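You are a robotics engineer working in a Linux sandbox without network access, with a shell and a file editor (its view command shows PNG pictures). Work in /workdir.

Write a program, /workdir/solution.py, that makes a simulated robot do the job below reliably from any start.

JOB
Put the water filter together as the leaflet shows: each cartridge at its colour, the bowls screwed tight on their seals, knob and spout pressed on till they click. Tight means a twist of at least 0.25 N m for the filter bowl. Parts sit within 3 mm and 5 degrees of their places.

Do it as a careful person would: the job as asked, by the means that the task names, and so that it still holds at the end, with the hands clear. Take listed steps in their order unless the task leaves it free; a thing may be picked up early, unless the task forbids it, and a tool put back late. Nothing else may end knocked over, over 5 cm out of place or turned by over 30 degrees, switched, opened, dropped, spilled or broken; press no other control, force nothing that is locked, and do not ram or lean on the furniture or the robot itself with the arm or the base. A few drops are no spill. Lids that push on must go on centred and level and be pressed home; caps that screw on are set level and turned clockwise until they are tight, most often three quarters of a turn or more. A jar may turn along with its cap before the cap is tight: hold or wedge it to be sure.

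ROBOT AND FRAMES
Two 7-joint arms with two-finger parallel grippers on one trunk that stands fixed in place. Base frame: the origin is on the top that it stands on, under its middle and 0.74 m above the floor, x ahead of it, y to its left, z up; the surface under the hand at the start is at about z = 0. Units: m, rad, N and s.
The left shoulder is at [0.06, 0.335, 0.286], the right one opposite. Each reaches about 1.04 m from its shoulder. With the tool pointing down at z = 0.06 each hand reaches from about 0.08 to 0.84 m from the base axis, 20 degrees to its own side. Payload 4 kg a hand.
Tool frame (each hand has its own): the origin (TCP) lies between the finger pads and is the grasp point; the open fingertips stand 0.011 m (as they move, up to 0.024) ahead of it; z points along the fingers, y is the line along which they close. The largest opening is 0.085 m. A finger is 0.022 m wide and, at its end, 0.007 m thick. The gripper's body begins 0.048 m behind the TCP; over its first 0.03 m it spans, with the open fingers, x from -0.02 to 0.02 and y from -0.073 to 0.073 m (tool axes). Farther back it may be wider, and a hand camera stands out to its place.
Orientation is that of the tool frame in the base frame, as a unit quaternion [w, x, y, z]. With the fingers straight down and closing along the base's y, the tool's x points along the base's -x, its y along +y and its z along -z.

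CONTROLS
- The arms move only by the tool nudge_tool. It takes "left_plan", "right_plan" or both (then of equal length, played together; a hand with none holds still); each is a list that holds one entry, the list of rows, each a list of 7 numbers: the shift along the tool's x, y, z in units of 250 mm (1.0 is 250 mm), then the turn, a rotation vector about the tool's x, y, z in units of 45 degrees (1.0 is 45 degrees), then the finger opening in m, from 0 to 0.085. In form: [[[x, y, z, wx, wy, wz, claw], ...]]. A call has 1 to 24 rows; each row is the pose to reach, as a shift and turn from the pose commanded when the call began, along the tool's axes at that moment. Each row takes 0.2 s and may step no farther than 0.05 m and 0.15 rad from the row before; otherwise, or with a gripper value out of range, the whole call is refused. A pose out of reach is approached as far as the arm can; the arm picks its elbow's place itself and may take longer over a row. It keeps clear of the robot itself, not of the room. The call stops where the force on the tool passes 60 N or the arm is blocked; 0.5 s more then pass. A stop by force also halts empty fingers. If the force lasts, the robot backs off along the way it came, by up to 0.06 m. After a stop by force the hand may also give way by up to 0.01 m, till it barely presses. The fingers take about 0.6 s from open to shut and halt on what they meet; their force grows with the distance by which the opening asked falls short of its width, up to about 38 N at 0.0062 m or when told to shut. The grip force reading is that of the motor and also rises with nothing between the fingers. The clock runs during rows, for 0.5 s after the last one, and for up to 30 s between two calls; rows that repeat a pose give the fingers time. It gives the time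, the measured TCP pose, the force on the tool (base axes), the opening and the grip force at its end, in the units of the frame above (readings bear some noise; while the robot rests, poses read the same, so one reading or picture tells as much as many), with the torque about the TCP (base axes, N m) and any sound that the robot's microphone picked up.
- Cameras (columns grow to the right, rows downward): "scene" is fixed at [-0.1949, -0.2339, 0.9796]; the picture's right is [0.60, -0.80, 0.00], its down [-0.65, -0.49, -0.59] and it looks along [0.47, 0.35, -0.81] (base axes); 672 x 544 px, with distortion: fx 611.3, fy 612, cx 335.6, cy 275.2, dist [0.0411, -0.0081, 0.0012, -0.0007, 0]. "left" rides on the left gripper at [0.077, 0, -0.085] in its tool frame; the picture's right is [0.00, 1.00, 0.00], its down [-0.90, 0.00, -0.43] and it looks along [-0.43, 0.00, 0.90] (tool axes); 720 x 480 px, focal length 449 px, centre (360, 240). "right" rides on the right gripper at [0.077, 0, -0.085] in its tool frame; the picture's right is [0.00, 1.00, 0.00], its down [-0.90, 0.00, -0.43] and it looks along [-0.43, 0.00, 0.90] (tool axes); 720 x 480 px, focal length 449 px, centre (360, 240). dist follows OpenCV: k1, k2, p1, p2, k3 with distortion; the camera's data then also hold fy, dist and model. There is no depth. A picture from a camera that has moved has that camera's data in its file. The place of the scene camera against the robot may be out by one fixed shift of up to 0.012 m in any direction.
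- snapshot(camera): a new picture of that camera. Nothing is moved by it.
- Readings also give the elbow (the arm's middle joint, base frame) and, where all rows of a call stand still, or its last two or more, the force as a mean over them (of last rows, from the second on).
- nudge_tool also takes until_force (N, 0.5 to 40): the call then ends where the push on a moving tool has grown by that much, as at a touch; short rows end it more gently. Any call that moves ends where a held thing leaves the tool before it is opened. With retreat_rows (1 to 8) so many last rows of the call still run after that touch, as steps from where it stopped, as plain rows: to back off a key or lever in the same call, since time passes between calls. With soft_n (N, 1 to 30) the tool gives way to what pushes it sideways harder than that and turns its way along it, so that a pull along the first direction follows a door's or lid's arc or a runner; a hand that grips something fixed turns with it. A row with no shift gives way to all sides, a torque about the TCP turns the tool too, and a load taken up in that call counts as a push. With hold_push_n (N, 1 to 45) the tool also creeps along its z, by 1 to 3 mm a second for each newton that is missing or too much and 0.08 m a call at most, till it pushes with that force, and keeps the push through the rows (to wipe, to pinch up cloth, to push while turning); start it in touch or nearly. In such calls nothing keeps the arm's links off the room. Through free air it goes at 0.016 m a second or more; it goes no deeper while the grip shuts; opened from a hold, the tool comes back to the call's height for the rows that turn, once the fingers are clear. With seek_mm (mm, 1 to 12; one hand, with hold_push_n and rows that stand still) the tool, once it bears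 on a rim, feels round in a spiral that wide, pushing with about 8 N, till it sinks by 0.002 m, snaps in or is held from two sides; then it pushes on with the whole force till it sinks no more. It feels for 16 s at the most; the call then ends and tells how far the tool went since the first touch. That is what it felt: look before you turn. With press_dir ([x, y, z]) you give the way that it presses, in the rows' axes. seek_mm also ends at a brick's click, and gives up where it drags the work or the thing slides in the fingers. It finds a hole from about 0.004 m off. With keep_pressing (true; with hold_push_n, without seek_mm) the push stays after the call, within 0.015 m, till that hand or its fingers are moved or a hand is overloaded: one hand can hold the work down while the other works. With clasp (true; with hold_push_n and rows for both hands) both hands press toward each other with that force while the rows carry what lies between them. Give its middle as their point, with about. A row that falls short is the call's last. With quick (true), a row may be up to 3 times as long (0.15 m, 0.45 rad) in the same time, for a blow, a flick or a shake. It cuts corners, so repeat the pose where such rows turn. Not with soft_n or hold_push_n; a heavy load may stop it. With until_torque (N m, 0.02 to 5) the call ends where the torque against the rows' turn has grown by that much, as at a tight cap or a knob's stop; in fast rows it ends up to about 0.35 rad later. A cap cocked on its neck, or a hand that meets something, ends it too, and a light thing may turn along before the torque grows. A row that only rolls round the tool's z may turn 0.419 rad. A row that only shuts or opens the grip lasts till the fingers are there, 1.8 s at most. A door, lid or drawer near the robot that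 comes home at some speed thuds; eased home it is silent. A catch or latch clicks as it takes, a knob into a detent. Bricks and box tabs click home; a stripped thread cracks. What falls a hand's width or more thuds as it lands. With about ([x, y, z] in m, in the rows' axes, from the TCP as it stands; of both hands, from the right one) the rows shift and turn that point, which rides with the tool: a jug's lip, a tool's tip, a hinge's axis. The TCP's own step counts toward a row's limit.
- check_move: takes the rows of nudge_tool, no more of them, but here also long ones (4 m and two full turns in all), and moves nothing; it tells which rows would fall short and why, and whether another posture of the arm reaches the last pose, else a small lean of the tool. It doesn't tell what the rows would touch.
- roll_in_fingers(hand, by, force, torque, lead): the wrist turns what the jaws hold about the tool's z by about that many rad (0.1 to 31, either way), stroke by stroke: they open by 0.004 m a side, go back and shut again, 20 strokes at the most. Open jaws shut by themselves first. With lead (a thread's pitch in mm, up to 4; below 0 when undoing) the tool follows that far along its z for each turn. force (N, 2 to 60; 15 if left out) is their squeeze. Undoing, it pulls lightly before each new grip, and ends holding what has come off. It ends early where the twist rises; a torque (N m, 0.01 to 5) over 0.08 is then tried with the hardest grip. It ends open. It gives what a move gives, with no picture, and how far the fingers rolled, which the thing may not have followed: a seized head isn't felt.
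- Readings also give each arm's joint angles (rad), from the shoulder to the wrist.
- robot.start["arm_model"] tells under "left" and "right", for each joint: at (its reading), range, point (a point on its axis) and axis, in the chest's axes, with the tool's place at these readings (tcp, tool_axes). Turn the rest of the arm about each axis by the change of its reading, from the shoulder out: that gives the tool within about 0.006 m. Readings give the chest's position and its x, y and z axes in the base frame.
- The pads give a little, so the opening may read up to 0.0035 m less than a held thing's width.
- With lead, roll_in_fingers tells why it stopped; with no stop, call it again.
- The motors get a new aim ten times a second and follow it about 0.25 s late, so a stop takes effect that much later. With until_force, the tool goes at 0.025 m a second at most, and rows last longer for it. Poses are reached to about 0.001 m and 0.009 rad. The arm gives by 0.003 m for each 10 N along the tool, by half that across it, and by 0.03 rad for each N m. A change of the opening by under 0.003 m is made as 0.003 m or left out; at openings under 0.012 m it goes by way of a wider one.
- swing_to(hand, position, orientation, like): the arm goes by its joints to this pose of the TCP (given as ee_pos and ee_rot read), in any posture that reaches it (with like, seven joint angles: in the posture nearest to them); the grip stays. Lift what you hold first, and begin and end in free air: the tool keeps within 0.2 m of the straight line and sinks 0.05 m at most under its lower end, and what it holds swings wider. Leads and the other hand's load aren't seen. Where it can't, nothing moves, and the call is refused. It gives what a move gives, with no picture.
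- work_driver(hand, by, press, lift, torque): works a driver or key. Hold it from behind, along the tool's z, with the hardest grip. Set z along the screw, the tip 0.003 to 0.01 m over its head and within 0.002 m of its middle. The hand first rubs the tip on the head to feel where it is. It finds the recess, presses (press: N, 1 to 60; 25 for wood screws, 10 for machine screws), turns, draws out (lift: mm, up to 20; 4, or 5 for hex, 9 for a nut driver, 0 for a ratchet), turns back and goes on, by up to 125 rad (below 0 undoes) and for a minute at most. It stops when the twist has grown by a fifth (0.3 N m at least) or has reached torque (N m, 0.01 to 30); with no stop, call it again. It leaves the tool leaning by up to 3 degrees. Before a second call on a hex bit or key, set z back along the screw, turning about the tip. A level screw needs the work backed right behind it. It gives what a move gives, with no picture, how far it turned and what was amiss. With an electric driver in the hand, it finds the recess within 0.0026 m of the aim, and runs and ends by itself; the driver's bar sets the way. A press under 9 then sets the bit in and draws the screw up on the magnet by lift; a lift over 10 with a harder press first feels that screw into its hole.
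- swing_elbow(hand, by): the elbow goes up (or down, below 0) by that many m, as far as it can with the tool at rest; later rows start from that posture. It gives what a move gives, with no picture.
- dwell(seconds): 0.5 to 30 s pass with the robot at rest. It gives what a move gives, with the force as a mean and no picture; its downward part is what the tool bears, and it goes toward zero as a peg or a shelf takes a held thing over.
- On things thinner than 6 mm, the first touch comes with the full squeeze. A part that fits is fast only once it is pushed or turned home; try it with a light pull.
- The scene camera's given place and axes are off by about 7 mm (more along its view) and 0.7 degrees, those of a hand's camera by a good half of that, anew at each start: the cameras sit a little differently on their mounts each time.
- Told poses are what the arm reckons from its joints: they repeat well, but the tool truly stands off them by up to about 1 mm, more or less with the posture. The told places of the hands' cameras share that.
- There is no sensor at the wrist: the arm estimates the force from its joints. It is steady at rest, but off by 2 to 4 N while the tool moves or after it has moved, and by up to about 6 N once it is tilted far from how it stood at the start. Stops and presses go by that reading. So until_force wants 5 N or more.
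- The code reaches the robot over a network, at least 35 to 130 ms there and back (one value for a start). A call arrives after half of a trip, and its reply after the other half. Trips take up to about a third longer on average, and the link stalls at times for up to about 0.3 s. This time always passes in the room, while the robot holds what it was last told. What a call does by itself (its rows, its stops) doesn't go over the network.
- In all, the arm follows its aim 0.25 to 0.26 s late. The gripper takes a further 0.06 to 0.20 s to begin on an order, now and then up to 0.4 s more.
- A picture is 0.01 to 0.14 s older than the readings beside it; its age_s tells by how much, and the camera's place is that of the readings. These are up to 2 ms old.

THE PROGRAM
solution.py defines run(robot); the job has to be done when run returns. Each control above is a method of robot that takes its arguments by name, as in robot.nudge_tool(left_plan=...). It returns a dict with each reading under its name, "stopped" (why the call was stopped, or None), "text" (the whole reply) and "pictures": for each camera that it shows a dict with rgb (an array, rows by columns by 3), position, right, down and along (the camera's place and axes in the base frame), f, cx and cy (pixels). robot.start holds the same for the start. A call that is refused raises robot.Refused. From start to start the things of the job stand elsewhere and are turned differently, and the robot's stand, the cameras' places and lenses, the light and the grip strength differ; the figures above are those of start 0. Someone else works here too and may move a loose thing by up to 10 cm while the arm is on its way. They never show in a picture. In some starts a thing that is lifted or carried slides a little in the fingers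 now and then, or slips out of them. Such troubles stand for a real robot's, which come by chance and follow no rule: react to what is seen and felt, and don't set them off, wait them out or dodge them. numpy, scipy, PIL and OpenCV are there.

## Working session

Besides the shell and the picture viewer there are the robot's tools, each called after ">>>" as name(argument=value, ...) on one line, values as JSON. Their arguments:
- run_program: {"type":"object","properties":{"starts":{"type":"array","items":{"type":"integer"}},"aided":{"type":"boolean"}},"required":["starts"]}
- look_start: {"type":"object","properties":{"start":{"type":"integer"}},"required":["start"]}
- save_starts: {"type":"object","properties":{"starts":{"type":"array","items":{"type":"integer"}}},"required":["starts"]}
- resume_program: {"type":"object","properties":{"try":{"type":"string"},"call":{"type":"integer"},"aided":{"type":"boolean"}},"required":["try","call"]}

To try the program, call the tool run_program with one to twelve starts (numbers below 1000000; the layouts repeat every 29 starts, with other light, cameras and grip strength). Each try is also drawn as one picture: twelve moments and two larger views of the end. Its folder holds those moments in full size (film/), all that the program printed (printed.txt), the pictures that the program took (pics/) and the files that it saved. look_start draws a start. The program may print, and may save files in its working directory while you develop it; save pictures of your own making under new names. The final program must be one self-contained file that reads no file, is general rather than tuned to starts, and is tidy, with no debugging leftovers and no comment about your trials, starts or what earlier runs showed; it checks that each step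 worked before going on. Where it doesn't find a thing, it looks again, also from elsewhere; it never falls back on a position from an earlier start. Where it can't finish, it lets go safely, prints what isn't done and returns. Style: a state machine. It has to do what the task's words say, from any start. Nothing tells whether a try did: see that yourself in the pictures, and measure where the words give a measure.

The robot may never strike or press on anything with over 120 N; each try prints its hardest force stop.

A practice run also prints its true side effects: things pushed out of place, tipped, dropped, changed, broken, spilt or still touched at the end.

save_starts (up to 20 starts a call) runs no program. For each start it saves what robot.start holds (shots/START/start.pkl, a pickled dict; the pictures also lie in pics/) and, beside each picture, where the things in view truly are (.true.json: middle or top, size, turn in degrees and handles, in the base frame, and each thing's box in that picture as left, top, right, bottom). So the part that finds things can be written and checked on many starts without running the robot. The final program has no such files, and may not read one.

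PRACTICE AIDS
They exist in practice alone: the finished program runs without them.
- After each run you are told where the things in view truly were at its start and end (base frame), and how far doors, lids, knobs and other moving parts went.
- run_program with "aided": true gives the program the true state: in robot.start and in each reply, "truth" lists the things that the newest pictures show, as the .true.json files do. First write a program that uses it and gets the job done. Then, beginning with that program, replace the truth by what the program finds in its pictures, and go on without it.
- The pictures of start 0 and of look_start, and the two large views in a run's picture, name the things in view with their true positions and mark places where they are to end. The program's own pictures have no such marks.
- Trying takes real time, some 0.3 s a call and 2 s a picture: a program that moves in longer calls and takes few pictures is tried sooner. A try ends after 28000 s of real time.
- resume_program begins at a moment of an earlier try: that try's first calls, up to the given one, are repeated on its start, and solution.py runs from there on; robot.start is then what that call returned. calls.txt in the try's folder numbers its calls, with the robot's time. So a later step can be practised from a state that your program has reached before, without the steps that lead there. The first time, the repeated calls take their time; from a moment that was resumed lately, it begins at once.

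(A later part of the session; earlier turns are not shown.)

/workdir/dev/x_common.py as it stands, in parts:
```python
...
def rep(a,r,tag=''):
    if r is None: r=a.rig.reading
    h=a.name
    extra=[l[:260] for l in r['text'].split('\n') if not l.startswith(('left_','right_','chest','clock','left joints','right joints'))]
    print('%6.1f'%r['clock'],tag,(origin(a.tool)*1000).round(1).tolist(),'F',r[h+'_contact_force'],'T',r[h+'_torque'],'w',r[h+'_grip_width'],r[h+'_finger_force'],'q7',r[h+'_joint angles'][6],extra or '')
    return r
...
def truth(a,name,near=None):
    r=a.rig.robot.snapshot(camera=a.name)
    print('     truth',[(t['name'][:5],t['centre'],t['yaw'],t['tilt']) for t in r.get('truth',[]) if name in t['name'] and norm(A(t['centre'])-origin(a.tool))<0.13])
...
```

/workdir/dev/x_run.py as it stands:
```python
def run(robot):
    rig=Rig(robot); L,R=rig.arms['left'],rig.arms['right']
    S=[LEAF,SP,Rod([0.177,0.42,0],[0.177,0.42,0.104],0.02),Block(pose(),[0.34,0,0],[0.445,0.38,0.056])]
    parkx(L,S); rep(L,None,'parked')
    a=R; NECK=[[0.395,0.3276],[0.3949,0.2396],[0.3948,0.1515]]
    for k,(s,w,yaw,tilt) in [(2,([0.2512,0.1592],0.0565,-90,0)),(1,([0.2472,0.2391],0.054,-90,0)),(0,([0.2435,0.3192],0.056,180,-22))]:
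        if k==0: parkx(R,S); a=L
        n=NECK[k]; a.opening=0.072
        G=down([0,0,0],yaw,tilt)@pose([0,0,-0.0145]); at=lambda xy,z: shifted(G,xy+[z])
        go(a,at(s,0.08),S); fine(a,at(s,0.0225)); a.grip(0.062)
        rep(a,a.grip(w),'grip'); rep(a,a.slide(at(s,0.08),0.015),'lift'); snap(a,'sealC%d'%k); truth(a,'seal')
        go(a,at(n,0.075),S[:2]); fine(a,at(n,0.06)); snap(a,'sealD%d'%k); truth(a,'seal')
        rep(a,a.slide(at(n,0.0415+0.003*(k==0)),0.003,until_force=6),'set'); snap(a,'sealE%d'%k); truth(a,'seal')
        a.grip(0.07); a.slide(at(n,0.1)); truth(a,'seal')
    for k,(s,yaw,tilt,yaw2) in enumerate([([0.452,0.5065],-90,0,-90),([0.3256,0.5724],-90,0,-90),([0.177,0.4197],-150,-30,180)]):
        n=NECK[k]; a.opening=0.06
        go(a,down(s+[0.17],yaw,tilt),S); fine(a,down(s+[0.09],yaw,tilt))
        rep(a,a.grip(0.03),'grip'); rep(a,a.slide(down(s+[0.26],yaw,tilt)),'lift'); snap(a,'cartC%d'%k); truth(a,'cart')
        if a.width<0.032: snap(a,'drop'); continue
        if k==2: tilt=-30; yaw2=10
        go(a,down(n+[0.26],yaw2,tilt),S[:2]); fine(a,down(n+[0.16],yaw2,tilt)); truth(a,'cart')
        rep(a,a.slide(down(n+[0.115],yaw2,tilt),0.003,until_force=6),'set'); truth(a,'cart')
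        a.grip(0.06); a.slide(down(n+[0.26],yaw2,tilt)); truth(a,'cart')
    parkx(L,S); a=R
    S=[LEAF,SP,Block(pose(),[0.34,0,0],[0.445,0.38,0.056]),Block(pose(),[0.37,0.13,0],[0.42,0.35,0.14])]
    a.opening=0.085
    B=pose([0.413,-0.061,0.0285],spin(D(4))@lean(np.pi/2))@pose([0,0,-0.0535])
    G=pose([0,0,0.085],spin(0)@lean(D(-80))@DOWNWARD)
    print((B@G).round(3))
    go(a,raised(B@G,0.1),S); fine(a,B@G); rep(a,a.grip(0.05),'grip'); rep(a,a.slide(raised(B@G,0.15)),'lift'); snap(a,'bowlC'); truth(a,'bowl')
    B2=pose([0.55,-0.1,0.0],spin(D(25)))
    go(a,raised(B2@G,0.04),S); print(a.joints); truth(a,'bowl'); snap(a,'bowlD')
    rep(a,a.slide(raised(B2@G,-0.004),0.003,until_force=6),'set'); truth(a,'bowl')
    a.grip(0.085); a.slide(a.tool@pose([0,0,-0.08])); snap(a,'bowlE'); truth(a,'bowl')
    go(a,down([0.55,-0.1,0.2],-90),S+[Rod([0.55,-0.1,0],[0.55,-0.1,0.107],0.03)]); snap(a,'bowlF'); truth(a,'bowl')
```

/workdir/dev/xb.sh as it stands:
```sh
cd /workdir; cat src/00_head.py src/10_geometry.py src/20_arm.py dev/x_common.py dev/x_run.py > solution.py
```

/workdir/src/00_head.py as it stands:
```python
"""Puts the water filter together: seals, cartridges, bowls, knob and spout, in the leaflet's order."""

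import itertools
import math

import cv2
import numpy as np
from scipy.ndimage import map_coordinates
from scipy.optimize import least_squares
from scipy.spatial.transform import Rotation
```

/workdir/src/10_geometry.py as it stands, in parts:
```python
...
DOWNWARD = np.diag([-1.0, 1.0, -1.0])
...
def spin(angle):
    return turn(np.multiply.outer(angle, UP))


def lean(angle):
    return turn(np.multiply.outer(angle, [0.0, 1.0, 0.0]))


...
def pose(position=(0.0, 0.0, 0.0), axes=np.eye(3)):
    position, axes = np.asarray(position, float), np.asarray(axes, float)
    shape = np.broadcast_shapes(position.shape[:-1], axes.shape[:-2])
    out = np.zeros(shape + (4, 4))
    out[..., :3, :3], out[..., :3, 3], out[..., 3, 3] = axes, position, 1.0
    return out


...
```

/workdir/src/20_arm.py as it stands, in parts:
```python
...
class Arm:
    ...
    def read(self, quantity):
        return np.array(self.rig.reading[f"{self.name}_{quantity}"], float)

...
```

```bash
cd /workdir; cut -c1-250 runs/008_start29/printed.txt | head -40
```

```text
   6.3 parked [420.4, 360.1, 619.5] F [1.2, 1.7, -0.3] T [0.08, 0.2, -0.19] w 0.0852 0.1 q7 -0.096 
  15.9 grip [251.3, 159.4, 37.2] F [-0.1, -0.5, -1.1] T [0.18, 0.33, -0.15] w 0.058 5.0 q7 0.419 
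  17.0 lift [251.5, 159.0, 74.1] F [1.0, 0.6, -1.2] T [0.04, 0.36, -0.18] w 0.0568 0.0 q7 0.414 ['stopped in row 3 (right hand): the held thing left the tool; the commanded pose is now the measured one']
     truth [('rubbe', [0.248, 0.239, 0.023], -87.0, 0), ('rubbe', [0.251, 0.159, 0.023], -87.0, 0)]
     truth []
  24.1 set [395.0, 151.2, 55.7] F [-0.4, 0.8, 1.2] T [-0.02, 0.18, 0.1] w 0.0568 0.0 q7 0.63 
     truth []
     truth []
  33.3 grip [247.3, 239.6, 37.2] F [-0.3, -0.8, 0.1] T [0.23, 0.36, -0.13] w 0.058 18.6 q7 0.34 
  34.3 lift [247.3, 238.5, 65.5] F [-0.2, 1.1, -1.6] T [-0.26, 0.49, -0.11] w 0.0524 0.0 q7 0.351 ['stopped in row 3 (right hand): the held thing left the tool; the commanded pose is now the measured one']
     truth [('rubbe', [0.244, 0.319, 0.023], -87.0, 0), ('rubbe', [0.248, 0.239, 0.023], -87.0, 0), ('rubbe', [0.251, 0.159, 0.023], -87.0, 0)]
     truth []
  41.2 set [394.0, 239.2, 56.0] F [1.2, 0.4, 1.5] T [-0.06, 0.42, 0.19] w 0.0524 0.0 q7 0.546 
     truth []
     truth []
  58.2 grip [248.8, 319.7, 36.6] F [1.0, -0.1, 0.8] T [-0.03, -0.05, -0.1] w 0.0588 11.6 q7 0.351 
  59.2 lift [248.8, 319.8, 73.0] F [0.0, -0.9, -0.6] T [0.02, 0.07, -0.18] w 0.0556 0.0 q7 0.284 ['stopped in row 3 (left hand): the held thing left the tool; the commanded pose is now the measured one']
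     truth [('rubbe', [0.243, 0.32, 0.023], -86.0, 0), ('rubbe', [0.248, 0.239, 0.023], -87.0, 0)]
     truth []
  66.0 set [399.5, 327.5, 57.8] F [-0.1, -1.4, 0.0] T [0.17, -0.07, 0.14] w 0.0556 0.1 q7 0.276 
     truth []
     truth []
  76.2 grip [451.9, 506.5, 90.0] F [0.6, -1.5, -0.5] T [0.36, -0.04, 0.02] w 0.0348 22.0 q7 -0.525 
  78.2 lift [452.0, 506.2, 260.0] F [-0.6, 0.8, -1.1] T [-0.01, -0.13, 0.0] w 0.0348 22.8 q7 -0.763 
     truth [('white', [0.451, 0.507, 0.222], -86.0, 0)]
     truth [('white', [0.395, 0.328, 0.122], -85.0, 0)]
  87.6 set [394.5, 327.9, 124.2] F [0.0, 1.2, 0.5] T [-0.15, 0.05, -0.07] w 0.0348 22.0 q7 -1.037 ["stopped in row 15 (left hand): the force on the tool changed by as much as was asked; the commanded pose now lies on the row's line, as far along as t
     truth [('white', [0.395, 0.329, 0.086], -86.0, 1)]
     truth []
  99.2 grip [324.9, 572.2, 89.7] F [0.8, 0.3, 0.4] T [-0.07, -0.01, -0.02] w 0.0356 23.2 q7 -0.185 
 101.2 lift [325.5, 572.9, 261.1] F [0.0, 0.5, -0.9] T [-0.08, 0.08, -0.16] w 0.0356 22.4 q7 -0.52 
     truth [('green', [0.325, 0.573, 0.223], 80.0, 1)]
     truth [('white', [0.395, 0.328, 0.086], -86.0, 0), ('green', [0.395, 0.24, 0.123], 80.0, 0)]
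 112.4 set [395.7, 239.6, 123.8] F [0.3, -0.3, 1.1] T [0.07, -0.02, 0.04] w 0.0356 22.4 q7 -1.344 ["stopped in row 15 (left hand): the force on the tool changed by as much as was asked; the commanded pose now lies on the row's line, as far along as t
     truth [('white', [0.395, 0.328, 0.086], -86.0, 0), ('green', [0.395, 0.24, 0.086], 80.0, 0)]
     truth []
 123.8 grip [177.1, 420.1, 90.6] F [0.4, -0.2, 0.4] T [0.18, -0.06, -0.21] w 0.0344 21.6 q7 0.358 
 125.6 lift [176.9, 418.5, 260.2] F [1.4, -1.6, -2.9] T [0.14, 0.15, -0.34] w 0.0344 22.6 q7 0.115 
     truth [('black', [0.177, 0.419, 0.221], -41.0, 1)]
     truth [('green', [0.395, 0.24, 0.086], 80.0, 0), ('black', [0.395, 0.152, 0.122], 118.0, 1)]
```

```bash
cd /workdir; python3 - <<'E'
s=open('dev/x_run.py').read()
s=s.replace("[0.2512,0.1592],0.0565","[0.2512,0.1592],0.056").replace("pose([0,0,-0.0145])","pose([0,0,-[0.0110,0.0085,0.0115][k]])").replace("0.0415+0.003*(k==0)","0.040")
s=s.replace("G=pose([0,0,0.085],spin(0)@lean(D(-80))@DOWNWARD)","G=pose([0,0,0.085],spin(np.pi)@lean(D(80))@DOWNWARD)")
s=s.replace("    print((B@G).round(3))\n","")
s=s.replace("; truth(a,'cart')","")
open('dev/x_run.py','w').write(s)
s=open('dev/x_common.py').read()
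s=s.replace("extra=[l[:260]","extra=[l.split(';')[0][:300] if l.startswith('stopped in') else l[:400]")
open('dev/x_common.py','w').write(s)
E
sh dev/xb.sh
```

```text
(no output)
```

>>> run_program(starts=[29], aided=true)

```text
start 29: the program ran to its end; ended at 169 s after 144 calls; force stops 0; side effects: none; picture: runs/009_start29/film.png
truly, at the start (base frame, m): rubber seal middle [0.244, 0.319, 0.023], turned -87.0 degrees; white cartridge middle [0.453, 0.507, 0.052], turned -85.0 degrees; rubber seal middle [0.248, 0.239, 0.023], turned -87.0 degrees; green cartridge middle [0.326, 0.573, 0.052], turned 80.0 degrees; rubber seal middle [0.252, 0.16, 0.023], turned -87.0 degrees; black cartridge middle [0.177, 0.42, 0.052], turned -42.0 degrees; filter bowl middle [0.193, -0.097, 0.028], turned -83.0 degrees; filter bowl middle [0.413, -0.061, 0.028], turned 94.0 degrees; filter bowl middle [0.447, -0.258, 0.028], turned 146.0 degrees; spout middle [0.257, 0.055, 0.086], turned 3.0 degrees; tap knob middle [0.12, 0.05, 0.013], turned 103.0 degrees; leaflet middle [0.627, 0.27, 0.133], turned -97.0 degrees; parts board middle [0.249, 0.208, 0.016], turned -87.0 degrees
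truly, at the end (base frame, m): rubber seal middle [0.244, 0.32, 0.023], turned -87.0 degrees; white cartridge middle [0.395, 0.328, 0.086], turned -86.0 degrees; rubber seal middle [0.247, 0.239, 0.023], turned -88.0 degrees; green cartridge middle [0.395, 0.24, 0.086], turned 79.0 degrees; rubber seal middle [0.251, 0.159, 0.023], turned -88.0 degrees; black cartridge middle [0.394, 0.152, 0.086], turned 119.0 degrees; filter bowl middle [0.193, -0.097, 0.028], turned -83.0 degrees; filter bowl middle [0.551, -0.099, 0.054], turned 115.0 degrees; filter bowl middle [0.447, -0.258, 0.028], turned 146.0 degrees; spout middle [0.257, 0.055, 0.086], turned 3.0 degrees; tap knob middle [0.12, 0.05, 0.013], turned 103.0 degrees; leaflet middle [0.627, 0.27, 0.133], turned -97.0 degrees; parts board middle [0.249, 0.208, 0.016], turned -87.0 degrees
he force on the tool changed by as much as was asked']
     truth []
     truth []
  57.3 grip [247.6, 319.5, 32.7] F [1.3, -1.3, 0.3] T [0.31, 0.16, 0.06] w 0.0588 10.3 q7 0.363 
  58.4 lift [247.8, 319.8, 65.3] F [-0.8, -1.0, -0.3] T [0.11, -0.16, -0.25] w 0.0552 0.0 q7 0.3 ['stopped in row 3 (left hand): the held thing left the tool']
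     truth [('rubbe', [0.244, 0.32, 0.023], -87.0, 0), ('rubbe', [0.247, 0.239, 0.023], -88.0, 0)]
     truth []
  65.3 set [399.5, 327.2, 56.6] F [0.5, 0.2, 1.5] T [-0.02, 0.05, -0.04] w 0.0552 0.6 q7 0.279 ['stopped in row 7 (left hand): the force on the tool changed by as much as was asked']
     truth []
     truth []
  75.8 grip [451.7, 506.8, 89.6] F [-0.1, -0.3, 0.5] T [0.22, -0.01, 0.0] w 0.0348 22.0 q7 -0.531 
  77.6 lift [452.5, 506.3, 260.6] F [0.9, -0.4, -0.1] T [0.32, 0.2, 0.07] w 0.0348 21.7 q7 -0.771 
  86.5 set [394.8, 327.7, 123.9] F [0.1, 0.8, 1.1] T [0.06, -0.15, -0.07] w 0.0348 21.3 q7 -1.037 ['stopped in row 15 (left hand): the force on the tool changed by as much as was asked']
  96.4 grip [326.0, 572.5, 90.0] F [-0.2, -1.3, 1.1] T [0.17, -0.08, 0.0] w 0.0356 26.1 q7 -0.195 
  98.7 lift [324.0, 572.9, 260.6] F [0.9, -0.1, -0.7] T [0.17, 0.11, -0.08] w 0.0356 22.9 q7 -0.529 
 108.2 set [395.0, 239.5, 124.1] F [0.6, -0.5, 0.1] T [0.12, 0.15, 0.03] w 0.0356 23.2 q7 -1.353 ['stopped in row 14 (left hand): the force on the tool changed by as much as was asked']
 118.2 grip [177.0, 419.7, 90.3] F [0.3, -1.9, 0.5] T [0.25, 0.07, -0.28] w 0.034 22.3 q7 0.365 
 120.0 lift [176.5, 419.4, 259.8] F [0.6, -0.6, -1.4] T [0.11, 0.14, -0.26] w 0.034 22.2 q7 0.126 
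 134.1 set [395.5, 152.2, 124.5] F [1.0, 0.8, 1.2] T [-0.12, 0.25, 0.0] w 0.034 21.9 q7 0.911 ['stopped in row 15 (left hand): the force on the tool changed by as much as was asked']
 153.1 grip [445.2, -59.4, 29.0] F [-1.4, 0.4, 0.7] T [-0.07, 0.1, -0.2] w 0.056 28.5 q7 -0.321 
 155.5 lift [443.8, -58.7, 177.7] F [0.8, -0.2, -0.2] T [0.07, 0.25, -0.12] w 0.056 29.1 q7 -0.389 
     truth [('filte', [0.411, -0.06, 0.177], 93.0, 90)]
[ 0.215  1.194 -0.269  2.468  0.077 -1.883  0.293]
     truth [('filte', [0.553, -0.1, 0.094], 114.0, 1)]
 165.1 set [549.5, -99.6, 85.6] F [1.5, -0.1, 3.3] T [0.12, 0.66, 0.27] w 0.056 29.2 q7 0.293 ['stopped in row 16 (right hand): the force on the tool changed by as much as was asked']
     truth [('filte', [0.551, -0.099, 0.054], 115.0, 0)]
     truth [('filte', [0.551, -0.099, 0.054], 115.0, 0)]
NO ROUTE [ 0.55 -0.1   0.2 ]
```

```bash
cd /workdir; cut -c1-220 runs/009_start29/printed.txt | head -22; tail -3 runs/009_start29/calls.txt
```

```text
   6.3 parked [420.1, 359.9, 619.9] F [0.6, 1.3, 0.4] T [-0.02, -0.02, -0.05] w 0.0852 0.1 q7 -0.091 
  15.2 grip [250.8, 159.4, 33.9] F [-0.5, -0.2, -1.0] T [0.08, 0.19, -0.23] w 0.058 5.3 q7 0.433 
  16.4 lift [250.9, 159.8, 66.7] F [0.4, -0.1, -0.1] T [0.16, 0.24, -0.07] w 0.056 0.1 q7 0.419 ['stopped in row 3 (right hand): the held thing left the tool']
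     truth [('rubbe', [0.248, 0.239, 0.023], -87.0, 0), ('rubbe', [0.251, 0.159, 0.023], -88.0, 0)]
     truth []
  23.6 set [394.8, 151.0, 53.2] F [-0.7, -0.8, 3.2] T [0.12, -0.09, 0.04] w 0.0564 0.0 q7 0.627 ['stopped in row 7 (right hand): the force on the tool changed by as much as was asked']
     truth []
     truth []
  32.0 grip [246.7, 239.2, 30.9] F [0.3, -0.4, -0.5] T [0.19, 0.3, -0.01] w 0.058 14.2 q7 0.335 
  33.3 lift [247.7, 238.5, 79.2] F [0.7, 0.9, -1.5] T [-0.12, 0.41, -0.14] w 0.054 1.3 q7 0.347 ['stopped in row 4 (right hand): the held thing left the tool']
     truth [('rubbe', [0.244, 0.319, 0.023], -87.0, 0), ('rubbe', [0.247, 0.239, 0.023], -88.0, 1), ('rubbe', [0.251, 0.159, 0.023], -88.0, 0)]
     truth []
  40.4 set [394.3, 240.2, 53.5] F [-0.9, -0.1, 1.3] T [-0.03, 0.1, -0.18] w 0.0532 0.2 q7 0.536 ['stopped in row 7 (right hand): the force on the tool changed by as much as was asked']
     truth []
     truth []
  57.3 grip [247.6, 319.5, 32.7] F [1.3, -1.3, 0.3] T [0.31, 0.16, 0.06] w 0.0588 10.3 q7 0.363 
  58.4 lift [247.8, 319.8, 65.3] F [-0.8, -1.0, -0.3] T [0.11, -0.16, -0.25] w 0.0552 0.0 q7 0.3 ['stopped in row 3 (left hand): the held thing left the tool']
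     truth [('rubbe', [0.244, 0.32, 0.023], -87.0, 0), ('rubbe', [0.247, 0.239, 0.023], -88.0, 0)]
     truth []
  65.3 set [399.5, 327.2, 56.6] F [0.5, 0.2, 1.5] T [-0.02, 0.05, -0.04] w 0.0552 0.6 q7 0.279 ['stopped in row 7 (left hand): the force on the tool changed by as much as was asked']
     truth []
     truth []
142 168.8 s nudge_tool
143 168.9 s snapshot
144 169.1 s snapshot
```

```bash
cd /workdir && ls && ls src dev runs && cat src/00_head.py src/10_geometry.py
```

```text
dev
pics
runs
shots
solution.py
src
start0
view
dev:
base.py
fake.py
geo0.py
k0.pkl
montage.py
t1.py
t2.py
t3.py
t4.py
t5.py
x_common.py
x_run.py
xb.sh

runs:
003_start0
004_start0
005_start0
006_start0
007_start0
008_start29
009_start29

src:
00_head.py
10_geometry.py
20_arm.py
"""Puts the water filter together: seals, cartridges, bowls, knob and spout, in the leaflet's order."""

import itertools
import math

import cv2
import numpy as np
from scipy.ndimage import map_coordinates
from scipy.optimize import least_squares
from scipy.spatial.transform import Rotation

# ---------------------------------------------------------------- geometry
# Poses are 4 x 4 matrices. Every helper takes stacks of its arguments too.

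UP = np.array([0.0, 0.0, 1.0])
DOWNWARD = np.diag([-1.0, 1.0, -1.0])
HANDS = ("left", "right")


class Setback(Exception):
    """A step did not work as planned; the job looks again and goes on."""


def norm(v):
    return np.linalg.norm(v, axis=-1)


def unit(v):
    v = np.asarray(v, float)
    return v / np.maximum(norm(v), 1e-12)[..., None]


def wrap(angle):
    return (angle + np.pi) % (2 * np.pi) - np.pi


def turn(vector):
    vector = np.asarray(vector, float)
    flat = Rotation.from_rotvec(vector.reshape(-1, 3)).as_matrix()
    return flat.reshape(vector.shape[:-1] + (3, 3))


def turn_vector(matrix):
    flat = Rotation.from_matrix(matrix.reshape(-1, 3, 3)).as_rotvec()
    return flat.reshape(matrix.shape[:-2] + (3,))


def spin(angle):
    return turn(np.multiply.outer(angle, UP))


def lean(angle):
    return turn(np.multiply.outer(angle, [0.0, 1.0, 0.0]))


def least_turn(a, b):
    """The smallest rotation vector that takes direction a to direction b."""
    cross = np.cross(a, b)
    angle = np.arctan2(norm(cross), np.sum(a * b, axis=-1))
    return unit(cross + [0.0, 1e-11, 0.0]) * angle[..., None]


def pose(position=(0.0, 0.0, 0.0), axes=np.eye(3)):
    position, axes = np.asarray(position, float), np.asarray(axes, float)
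    shape = np.broadcast_shapes(position.shape[:-1], axes.shape[:-2])
    out = np.zeros(shape + (4, 4))
    out[..., :3, :3], out[..., :3, 3], out[..., 3, 3] = axes, position, 1.0
    return out


def origin(frame):
    return frame[..., :3, 3]


def axis(frame, index=2):
    return frame[..., :3, index]


def heading(vector):
    return np.arctan2(vector[..., 1], vector[..., 0])


def slant(frame):
    """The angle between a frame's z axis and straight up."""
    return np.arccos(np.clip(frame[..., 2, 2], -1.0, 1.0))


def shifted(frame, shift):
    return pose(origin(frame) + shift, frame[..., :3, :3])


def raised(frame, height):
    return shifted(frame, np.multiply.outer(height, UP))


def carry(frame, points):
    """Points given in a frame, in the frame's parent."""
    points = np.asarray(points, float)
    if points.ndim == 1:
        return frame[..., :3, :3] @ points + origin(frame)
    return points @ np.swapaxes(frame[..., :3, :3], -1, -2) + origin(frame)[..., None, :]


def inverse(frame):
    return np.linalg.inv(frame)


def between(a, b, share):
    """Poses on the straight way from a to b."""
    share = np.asarray(share, float)[..., None]
    twist = turn_vector(np.swapaxes(a[..., :3, :3], -1, -2) @ b[..., :3, :3])
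    return pose(origin(a) + share * (origin(b) - origin(a)), a[..., :3, :3] @ turn(share * twist))


def apart(a, b):
    """The distance and the angle between two poses."""
    relative = inverse(a) @ b
    return norm(origin(relative)), norm(turn_vector(relative[..., :3, :3]))


class Rod:
    """A solid cylinder."""

    def __init__(self, a, b, radius):
        a, b = np.asarray(a, float), np.asarray(b, float)
        self.middle, self.axis, self.half, self.radius = (a + b) / 2, unit(b - a), norm(b - a) / 2, radius
        self.bound = math.hypot(self.half, radius)

    def distance(self, points):
        offset = points - self.middle
        along = offset @ self.axis
        side = np.sqrt(np.maximum(np.einsum("...i,...i", offset, offset) - along ** 2, 0.0)) - self.radius
        end = np.abs(along) - self.half
        return np.hypot(np.maximum(side, 0.0), np.maximum(end, 0.0)) + np.minimum(np.maximum(side, end), 0.0)


class Block:
    """A solid box between two corners given in a frame."""

    def __init__(self, frame, low, high):
        low, high = np.asarray(low, float), np.asarray(high, float)
        self.middle, self.axes, self.half = carry(frame, (low + high) / 2), frame[:3, :3], (high - low) / 2
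        self.bound = norm(self.half)

    def distance(self, points):
        over = np.abs((points - self.middle) @ self.axes) - self.half
        return norm(np.maximum(over, 0.0)) + np.minimum(over.max(axis=-1), 0.0)


def clearance(centres, radii, solids, care=0.06):
    """The least gap between sets of balls (..., n, 3) and the solids, counted up to care."""
    flat = centres.reshape(-1, 3)
    sizes = np.broadcast_to(radii, centres.shape[:-1]).ravel()
    gap = np.full(len(flat), care)
    square = np.einsum("ij,ij->i", flat, flat)
    for solid in solids:
        reach = solid.bound + care + sizes
        near = np.flatnonzero(square - 2 * flat @ solid.middle + solid.middle @ solid.middle < reach * reach)
        gap[near] = np.minimum(gap[near], solid.distance(flat[near]) - sizes[near])
    return gap.reshape(centres.shape[:-1]).min(axis=-1)
```

```bash
cd /workdir && cat src/20_arm.py
```

```text
# ---------------------------------------------------------------- the arms

FULL_OPENING = 0.085
WRIST_BACK = 0.3095
CAMERA_PLACE = np.array([0.0768, 0.0, -0.0845])
CAMERA_AXES = lean(-math.asin(0.43)) @ spin(np.pi / 2)
MAST = [Rod([0, 0, 0], [0, 0, 0.05], 0.052), Block(pose(), [-0.12, -0.03, 0.0], [0.05, 0.03, 0.13]),
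        Rod([-0.01, 0, 0.1], [-0.01, 0, 1.1], 0.035)]


def fingertip(opening):
    """How far the fingertips stand ahead of the TCP."""
    side = max(opening / 2 - 0.0049, 0.0)
    return min(math.sqrt(0.0571 ** 2 - side ** 2) - 0.032, 0.024)


def hand_balls(opening):
    """Balls (x, y, z, radius) that fill the hand and the wrist; those of the fingertips come first."""
    tip, half = fingertip(opening), opening / 2
    pairs = [(x, half + 0.0035, tip - back, 0.0037) for x in (-0.008, 0.008) for back in (0.0037, 0.014)]
    pairs += [(x, half + 0.007, tip - 0.027, 0.007) for x in (-0.005, 0.005)]
    pairs += [(0.0, half + 0.013, tip - 0.045, 0.016), (0.0, 0.033 + opening / 4, -0.062, 0.021),
              (0.0, 0.018, -0.069, 0.021), (0.0, 0.04, -0.095, 0.024), (0.052, 0.022, -0.17, 0.03)]
    balls = [(x, sign * y, z, r) for x, y, z, r in pairs for sign in (-1, 1)]
    balls += [(0.085, 0.0, -0.1, 0.028), (0.0, 0.0, -0.115, 0.042)]
    balls += [(0.0, 0.0, -back, 0.048) for back in (0.155, 0.205, 0.255, WRIST_BACK)]
    return np.array(balls)


class Chain:
    """The kinematics of one arm, for many postures at once."""

    def __init__(self, model, chest):
        self.rest = np.array(model["at"])
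        self.low, self.high = np.array(model["range"]).T
        self.points = carry(chest, model["point"])
        self.axes = unit(np.array(model["axis"]) @ chest[:3, :3].T)
        self.tool = chest @ pose(model["tcp"], np.array(model["tool_axes"]).T)
        self.shoulder = np.append(self.points[0, :2], self.points[1, 2])
        self.cross = np.swapaxes(np.cross(self.axes[:, None], np.eye(3)), 1, 2)

    def forward(self, joints):
        """The tool's poses, and the joints' points and axes."""
        change = joints - self.rest
        sines, cosines = np.sin(change)[..., None, None], np.cos(change)[..., None, None]
        turns = np.eye(3) + sines * self.cross + (1 - cosines) * (self.cross @ self.cross)
        points, axes = np.empty((2, len(joints), 7, 3))
        rotation, shift = np.eye(3), np.zeros(3)
        for j in range(7):
            points[:, j], axes[:, j] = rotation @ self.points[j] + shift, rotation @ self.axes[j]
            rotation = rotation @ turns[:, j]
            shift = points[:, j] - rotation @ self.points[j]
        return pose(shift, rotation) @ self.tool, points, axes

    def step(self, joints, goals, damping, pull=None):
        """One least-motion step toward the goals, and the error before it."""
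        tool, points, axes = self.forward(joints)
        twist = turn_vector(goals[:, :3, :3] @ np.swapaxes(tool[:, :3, :3], 1, 2))
        error = np.concatenate([origin(goals) - origin(tool), 0.3 * twist], axis=1)
        moves = np.concatenate([np.cross(axes, origin(tool)[:, None] - points), 0.3 * axes], axis=2)
        free = np.zeros_like(joints) if pull is None else pull
        wanted = error - np.einsum("kj,kji->ki", free, moves)
        gram = np.swapaxes(moves, 1, 2) @ moves + damping ** 2 * np.eye(6)
        change = free + (moves @ np.linalg.solve(gram, wanted[..., None]))[..., 0]
        return joints + change / np.maximum(np.abs(change).max(axis=1, keepdims=True) / 0.5, 1.0), norm(error)

    def solve(self, goals):
        """Elbow-up postures for tool poses, and the room left to their joints (negative out of reach)."""
        wrist = origin(goals) - WRIST_BACK * axis(goals)
        joints = np.tile([0.0, 0.4, 0.0, 1.7, 0.0, 1.0, 0.0], (len(goals), 1))
        joints[:, 0] = heading(wrist - self.shoulder) * np.sign(self.axes[0, 2])
        for count in range(26):
            tool, _, axes = self.forward(joints)
            upright = turn(least_turn(axis(tool), axis(goals)))
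            roll = turn_vector(goals[:, :3, :3] @ np.swapaxes(upright @ tool[:, :3, :3], 1, 2))
            sense = np.sum(axes[:, 6] * axis(tool), axis=1)
            joints[:, 6] = wrap(joints[:, 6] + sense * np.sum(roll * axis(goals), axis=1))
            pull = -0.5 * joints * np.eye(7)[2] if count < 20 else None
            joints, error = self.step(joints, goals, 0.03 if count < 12 else 0.008, pull)
        return joints, np.where(error < 0.001, self.room(joints), -1.0)

    def follow(self, joints, paths):
        """The postures that the arm takes along paths (k, n, 4, 4), and how far it falls short."""
        joints = np.broadcast_to(joints, (len(paths), 7))
        postures, short = np.empty(paths.shape[:2] + (7,)), np.empty(paths.shape[:2])
        for i in range(paths.shape[1]):
            for _ in range(3):
                joints, short[:, i] = self.step(joints, paths[:, i], 0.004)
            postures[:, i] = joints
        return postures, short

    def room(self, joints):
        """How far, in rad, postures are from the nearest end of a joint or from a stretched arm."""
        ends = np.minimum(joints - self.low, self.high - joints).min(axis=-1)
        return np.minimum(ends, (joints[..., 3] - 0.15) / 2)

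    def link_balls(self, joints):
        """The centres of balls that fill the upper arm and the forearm."""
        points = self.forward(joints.reshape(-1, 7))[1]
        shares = np.linspace(0.25, 1.0, 5)[:, None]
        links = [points[:, a, None] + shares * (points[:, b, None] - points[:, a, None]) for a, b in ((1, 3), (3, 5))]
        return np.concatenate(links, axis=1).reshape(joints.shape[:-1] + (10, 3))

    def pedestal(self):
        return Rod(self.shoulder * [1, 1, 0], self.shoulder + 0.05 * UP, 0.052)

    def solids(self, joints):
        tool, points, _ = (part[0] for part in self.forward(joints[None]))
        return [self.pedestal(), Rod(points[1], points[3] + 0.05 * unit(points[3] - points[1]), 0.058),
                Rod(points[3], points[5] + 0.04 * unit(points[5] - points[3]), 0.055),
                Rod(points[5], carry(tool, [0, 0, -0.15]), 0.05),
                Block(tool, [-0.04, -0.075, -0.2], [0.11, 0.075, 0.02])]

    def arcs(self, start, goal, long_roll, progress):
        """Poses from start to goal whose wrist circles the shoulder, rolling the short or the long way."""
        wrists = [origin(end) - WRIST_BACK * axis(end) - self.shoulder for end in (start, goal)]
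        bearings, radii = [heading(w) for w in wrists], [norm(w[:2]) for w in wrists]
        first, last = (spin(-bearing) @ end[:3, :3] for bearing, end in zip(bearings, (start, goal)))
        swing = least_turn(first[:, 2], last[:, 2])
        roll = turn_vector((turn(swing) @ first).T @ last)[2]
        roll -= long_roll * math.copysign(2 * np.pi, roll)
        bearing = bearings[0] + progress * wrap(bearings[1] - bearings[0])
        axes = spin(bearing) @ turn(np.multiply.outer(progress, swing)) @ first @ spin(progress * roll)
        radius = radii[0] + progress * (radii[1] - radii[0])
        places = self.shoulder + radius[..., None] * axis(spin(bearing), 0) + WRIST_BACK * axis(axes)
        places[..., 2] = start[2, 3] + progress * (goal[2, 3] - start[2, 3])
        return pose(places, axes)


class Arm:
    """One arm of the robot: its readings and its moves."""

    def __init__(self, rig, name):
        start = rig.reading
        self.rig, self.name = rig, name
        self.chain = Chain(start["arm_model"][name], pose(start["chest position"], np.array(start["chest axes"]).T))
        self.opening = FULL_OPENING
        self.load = np.zeros((0, 4))

    def read(self, quantity):
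        return np.array(self.rig.reading[f"{self.name}_{quantity}"], float)

    @property
    def tool(self):
        return pose(self.read("ee_pos"), Rotation.from_quat(np.roll(self.read("ee_rot"), -1)).as_matrix())

    @property
    def joints(self):
        return self.read("joint angles")

    @property
    def width(self):
        return float(self.read("grip_width"))

    @property
    def squeeze(self):
        return float(self.read("finger_force"))

    @property
    def other(self):
        return self.rig.arms[HANDS[1 - HANDS.index(self.name)]]

    def rows(self, poses):
        relative = inverse(self.tool) @ poses
        twists = turn_vector(relative[:, :3, :3])
        for i in range(1, len(twists)):
            around = twists[i] - 2 * np.pi * unit(twists[i])
            if norm(around - twists[i - 1]) < norm(twists[i] - twists[i - 1]):
                twists[i] = around
        table = np.column_stack([origin(relative) / 0.25, twists / (np.pi / 4), np.full(len(poses), self.opening)])
        return {f"{self.name}_plan": [table.tolist()]}

    def command(self, control, **arguments):
        try:
            reply = getattr(self.rig.robot, control)(**arguments)
        except self.rig.robot.Refused as refusal:
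            raise Setback(f"{control} was refused: {refusal}") from None
        if "left_ee_pos" in reply:
            self.rig.reading = reply
        return reply

    def nudge(self, poses, **options):
        return self.command("nudge_tool", **self.rows(poses), **options)

    def grip(self, opening, rows=1):
        self.opening = float(np.clip(opening, 0.0, FULL_OPENING))
        return self.nudge(np.tile(self.tool, (rows, 1, 1)))

    def play(self, path, step=0.045, twist=0.135, **options):
        """Goes along a path in even rows; returns the reply of the last call."""
        path = np.concatenate([self.tool[None], path])
        lengths, angles = apart(path[:-1], path[1:])
        clock = np.append(0.0, np.cumsum(np.maximum(np.maximum(lengths / step, angles / twist), 1e-6)))
        count = math.ceil(clock[-1])
        where = np.interp(np.arange(1, count + 1) * clock[-1] / count, clock, np.arange(len(path)))
        index = np.minimum(where.astype(int), len(path) - 2)
        poses = between(path[index], path[index + 1], where - index)
        for chunk in np.array_split(poses, math.ceil(count / 22)):
            reply = self.nudge(chunk, **options)
            if reply["stopped"] or "out of reach" in reply["text"]:
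                break
        return reply

    def slide(self, goal, step=0.03, **options):
        return self.play(goal[None], step, 0.1, **options)

    def arrive(self, reply, goal, slack=0.006):
        if reply["stopped"]:
            raise Setback(f"the {self.name} hand was stopped: {reply['stopped']}")
        distance, angle = apart(self.tool, goal)
        if distance > slack or angle > 0.04:
            raise Setback(f"the {self.name} hand fell short by {distance:.3f} m and {angle:.2f} rad")

    def hand_gap(self, tools, solids, opening=None, load=None):
        """The gap that the hand and its load keep to the solids and to the robot's fixed parts."""
        balls = np.vstack([hand_balls(self.opening if opening is None else opening),
                           self.load if load is None else load])
        fixed = MAST + [arm.chain.pedestal() for arm in self.rig.arms.values()]
        return clearance(carry(tools, balls[:, :3]), balls[:, 3], solids + fixed)

    def link_gap(self, postures, solids):
        return clearance(self.chain.link_balls(postures), 0.055, solids + MAST + [self.other.chain.pedestal()])

    def passable(self, path):
        """Whether the robot itself expects to get along the path."""
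        picks = np.unique(np.linspace(0, len(path) - 1, 22).round().astype(int))
        return "fall short" not in self.command("check_move", **self.rows(path[picks]))["text"]

    def routes(self, start, joints, goal, solids):
        """Yields clear paths from start to goal with their last postures, the lowest first."""
        solids = solids + self.other.chain.solids(self.other.joints)
        clock = np.linspace(0.0, 1.0, 45)
        hump = np.clip(np.minimum(clock, 1 - clock) / 0.2, 0.0, 1.0)
        progress = np.array([np.clip((clock - a) / (1 - a - b), 0.0, 1.0)
                             for a, b in ((0, 0), (0.2, 0), (0, 0.2), (0.2, 0.2))])
        flat = np.concatenate([self.chain.arcs(start, goal, long_roll, progress) for long_roll in (0, 1)])
        ends = self.hand_gap(np.stack([start, goal]), solids) - 0.002
        away = [norm(origin(flat) - origin(end)) for end in (start, goal)]
        least_room = min(0.05, self.chain.room(joints) - 0.02)
        for climb in (0.0, 0.03, 0.06, 0.1, 0.15, 0.21, 0.28, 0.36):
            rise = hump * np.maximum(min(start[2, 3], goal[2, 3]) + climb - flat[..., 2, 3], 0.0)
            paths = raised(flat, rise)
            needed = np.minimum(0.022, np.minimum(*(end + 0.15 * np.maximum(far, rise - 0.08)
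                                                    for end, far in zip(ends, away))))
            paths = paths[(self.hand_gap(paths, solids) >= needed).all(axis=1)]
            if not len(paths):
                continue
            postures, short = self.chain.follow(joints, paths)
            good = (short.max(axis=1) < 0.002) & (self.chain.room(postures).min(axis=1) > least_room)
            good &= np.abs(np.diff(postures, axis=1)).max(axis=(1, 2)) < 0.6
            good &= self.link_gap(postures, solids).min(axis=1) > 0.005
            effort = np.abs(np.diff(postures, axis=1)).sum(axis=(1, 2))
            for k in sorted(np.flatnonzero(good), key=lambda k: effort[k])[:2]:
                yield paths[k], postures[k, -1]

    def travel(self, goal, solids, step=0.045):
        """Takes the hand to a pose through free air; False, with nothing moved, if there is no way."""
        for path, _ in itertools.islice(self.routes(self.tool, self.joints, goal, solids), 5):
            if self.passable(path):
                self.arrive(self.play(path, step), goal, 0.012)
                return True
        return False

    def swing(self, goal, posture):
        x, y, z, w = Rotation.from_matrix(goal[:3, :3]).as_quat().tolist()
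        reply = self.command("swing_to", hand=self.name, position=origin(goal).tolist(),
                             orientation=[w, x, y, z], like=posture.tolist())
        self.arrive(reply, goal)


class Rig:
    """The robot with its latest reading."""

    def __init__(self, robot):
        self.robot, self.reading = robot, robot.start
        self.arms = {name: Arm(self, name) for name in HANDS}
```

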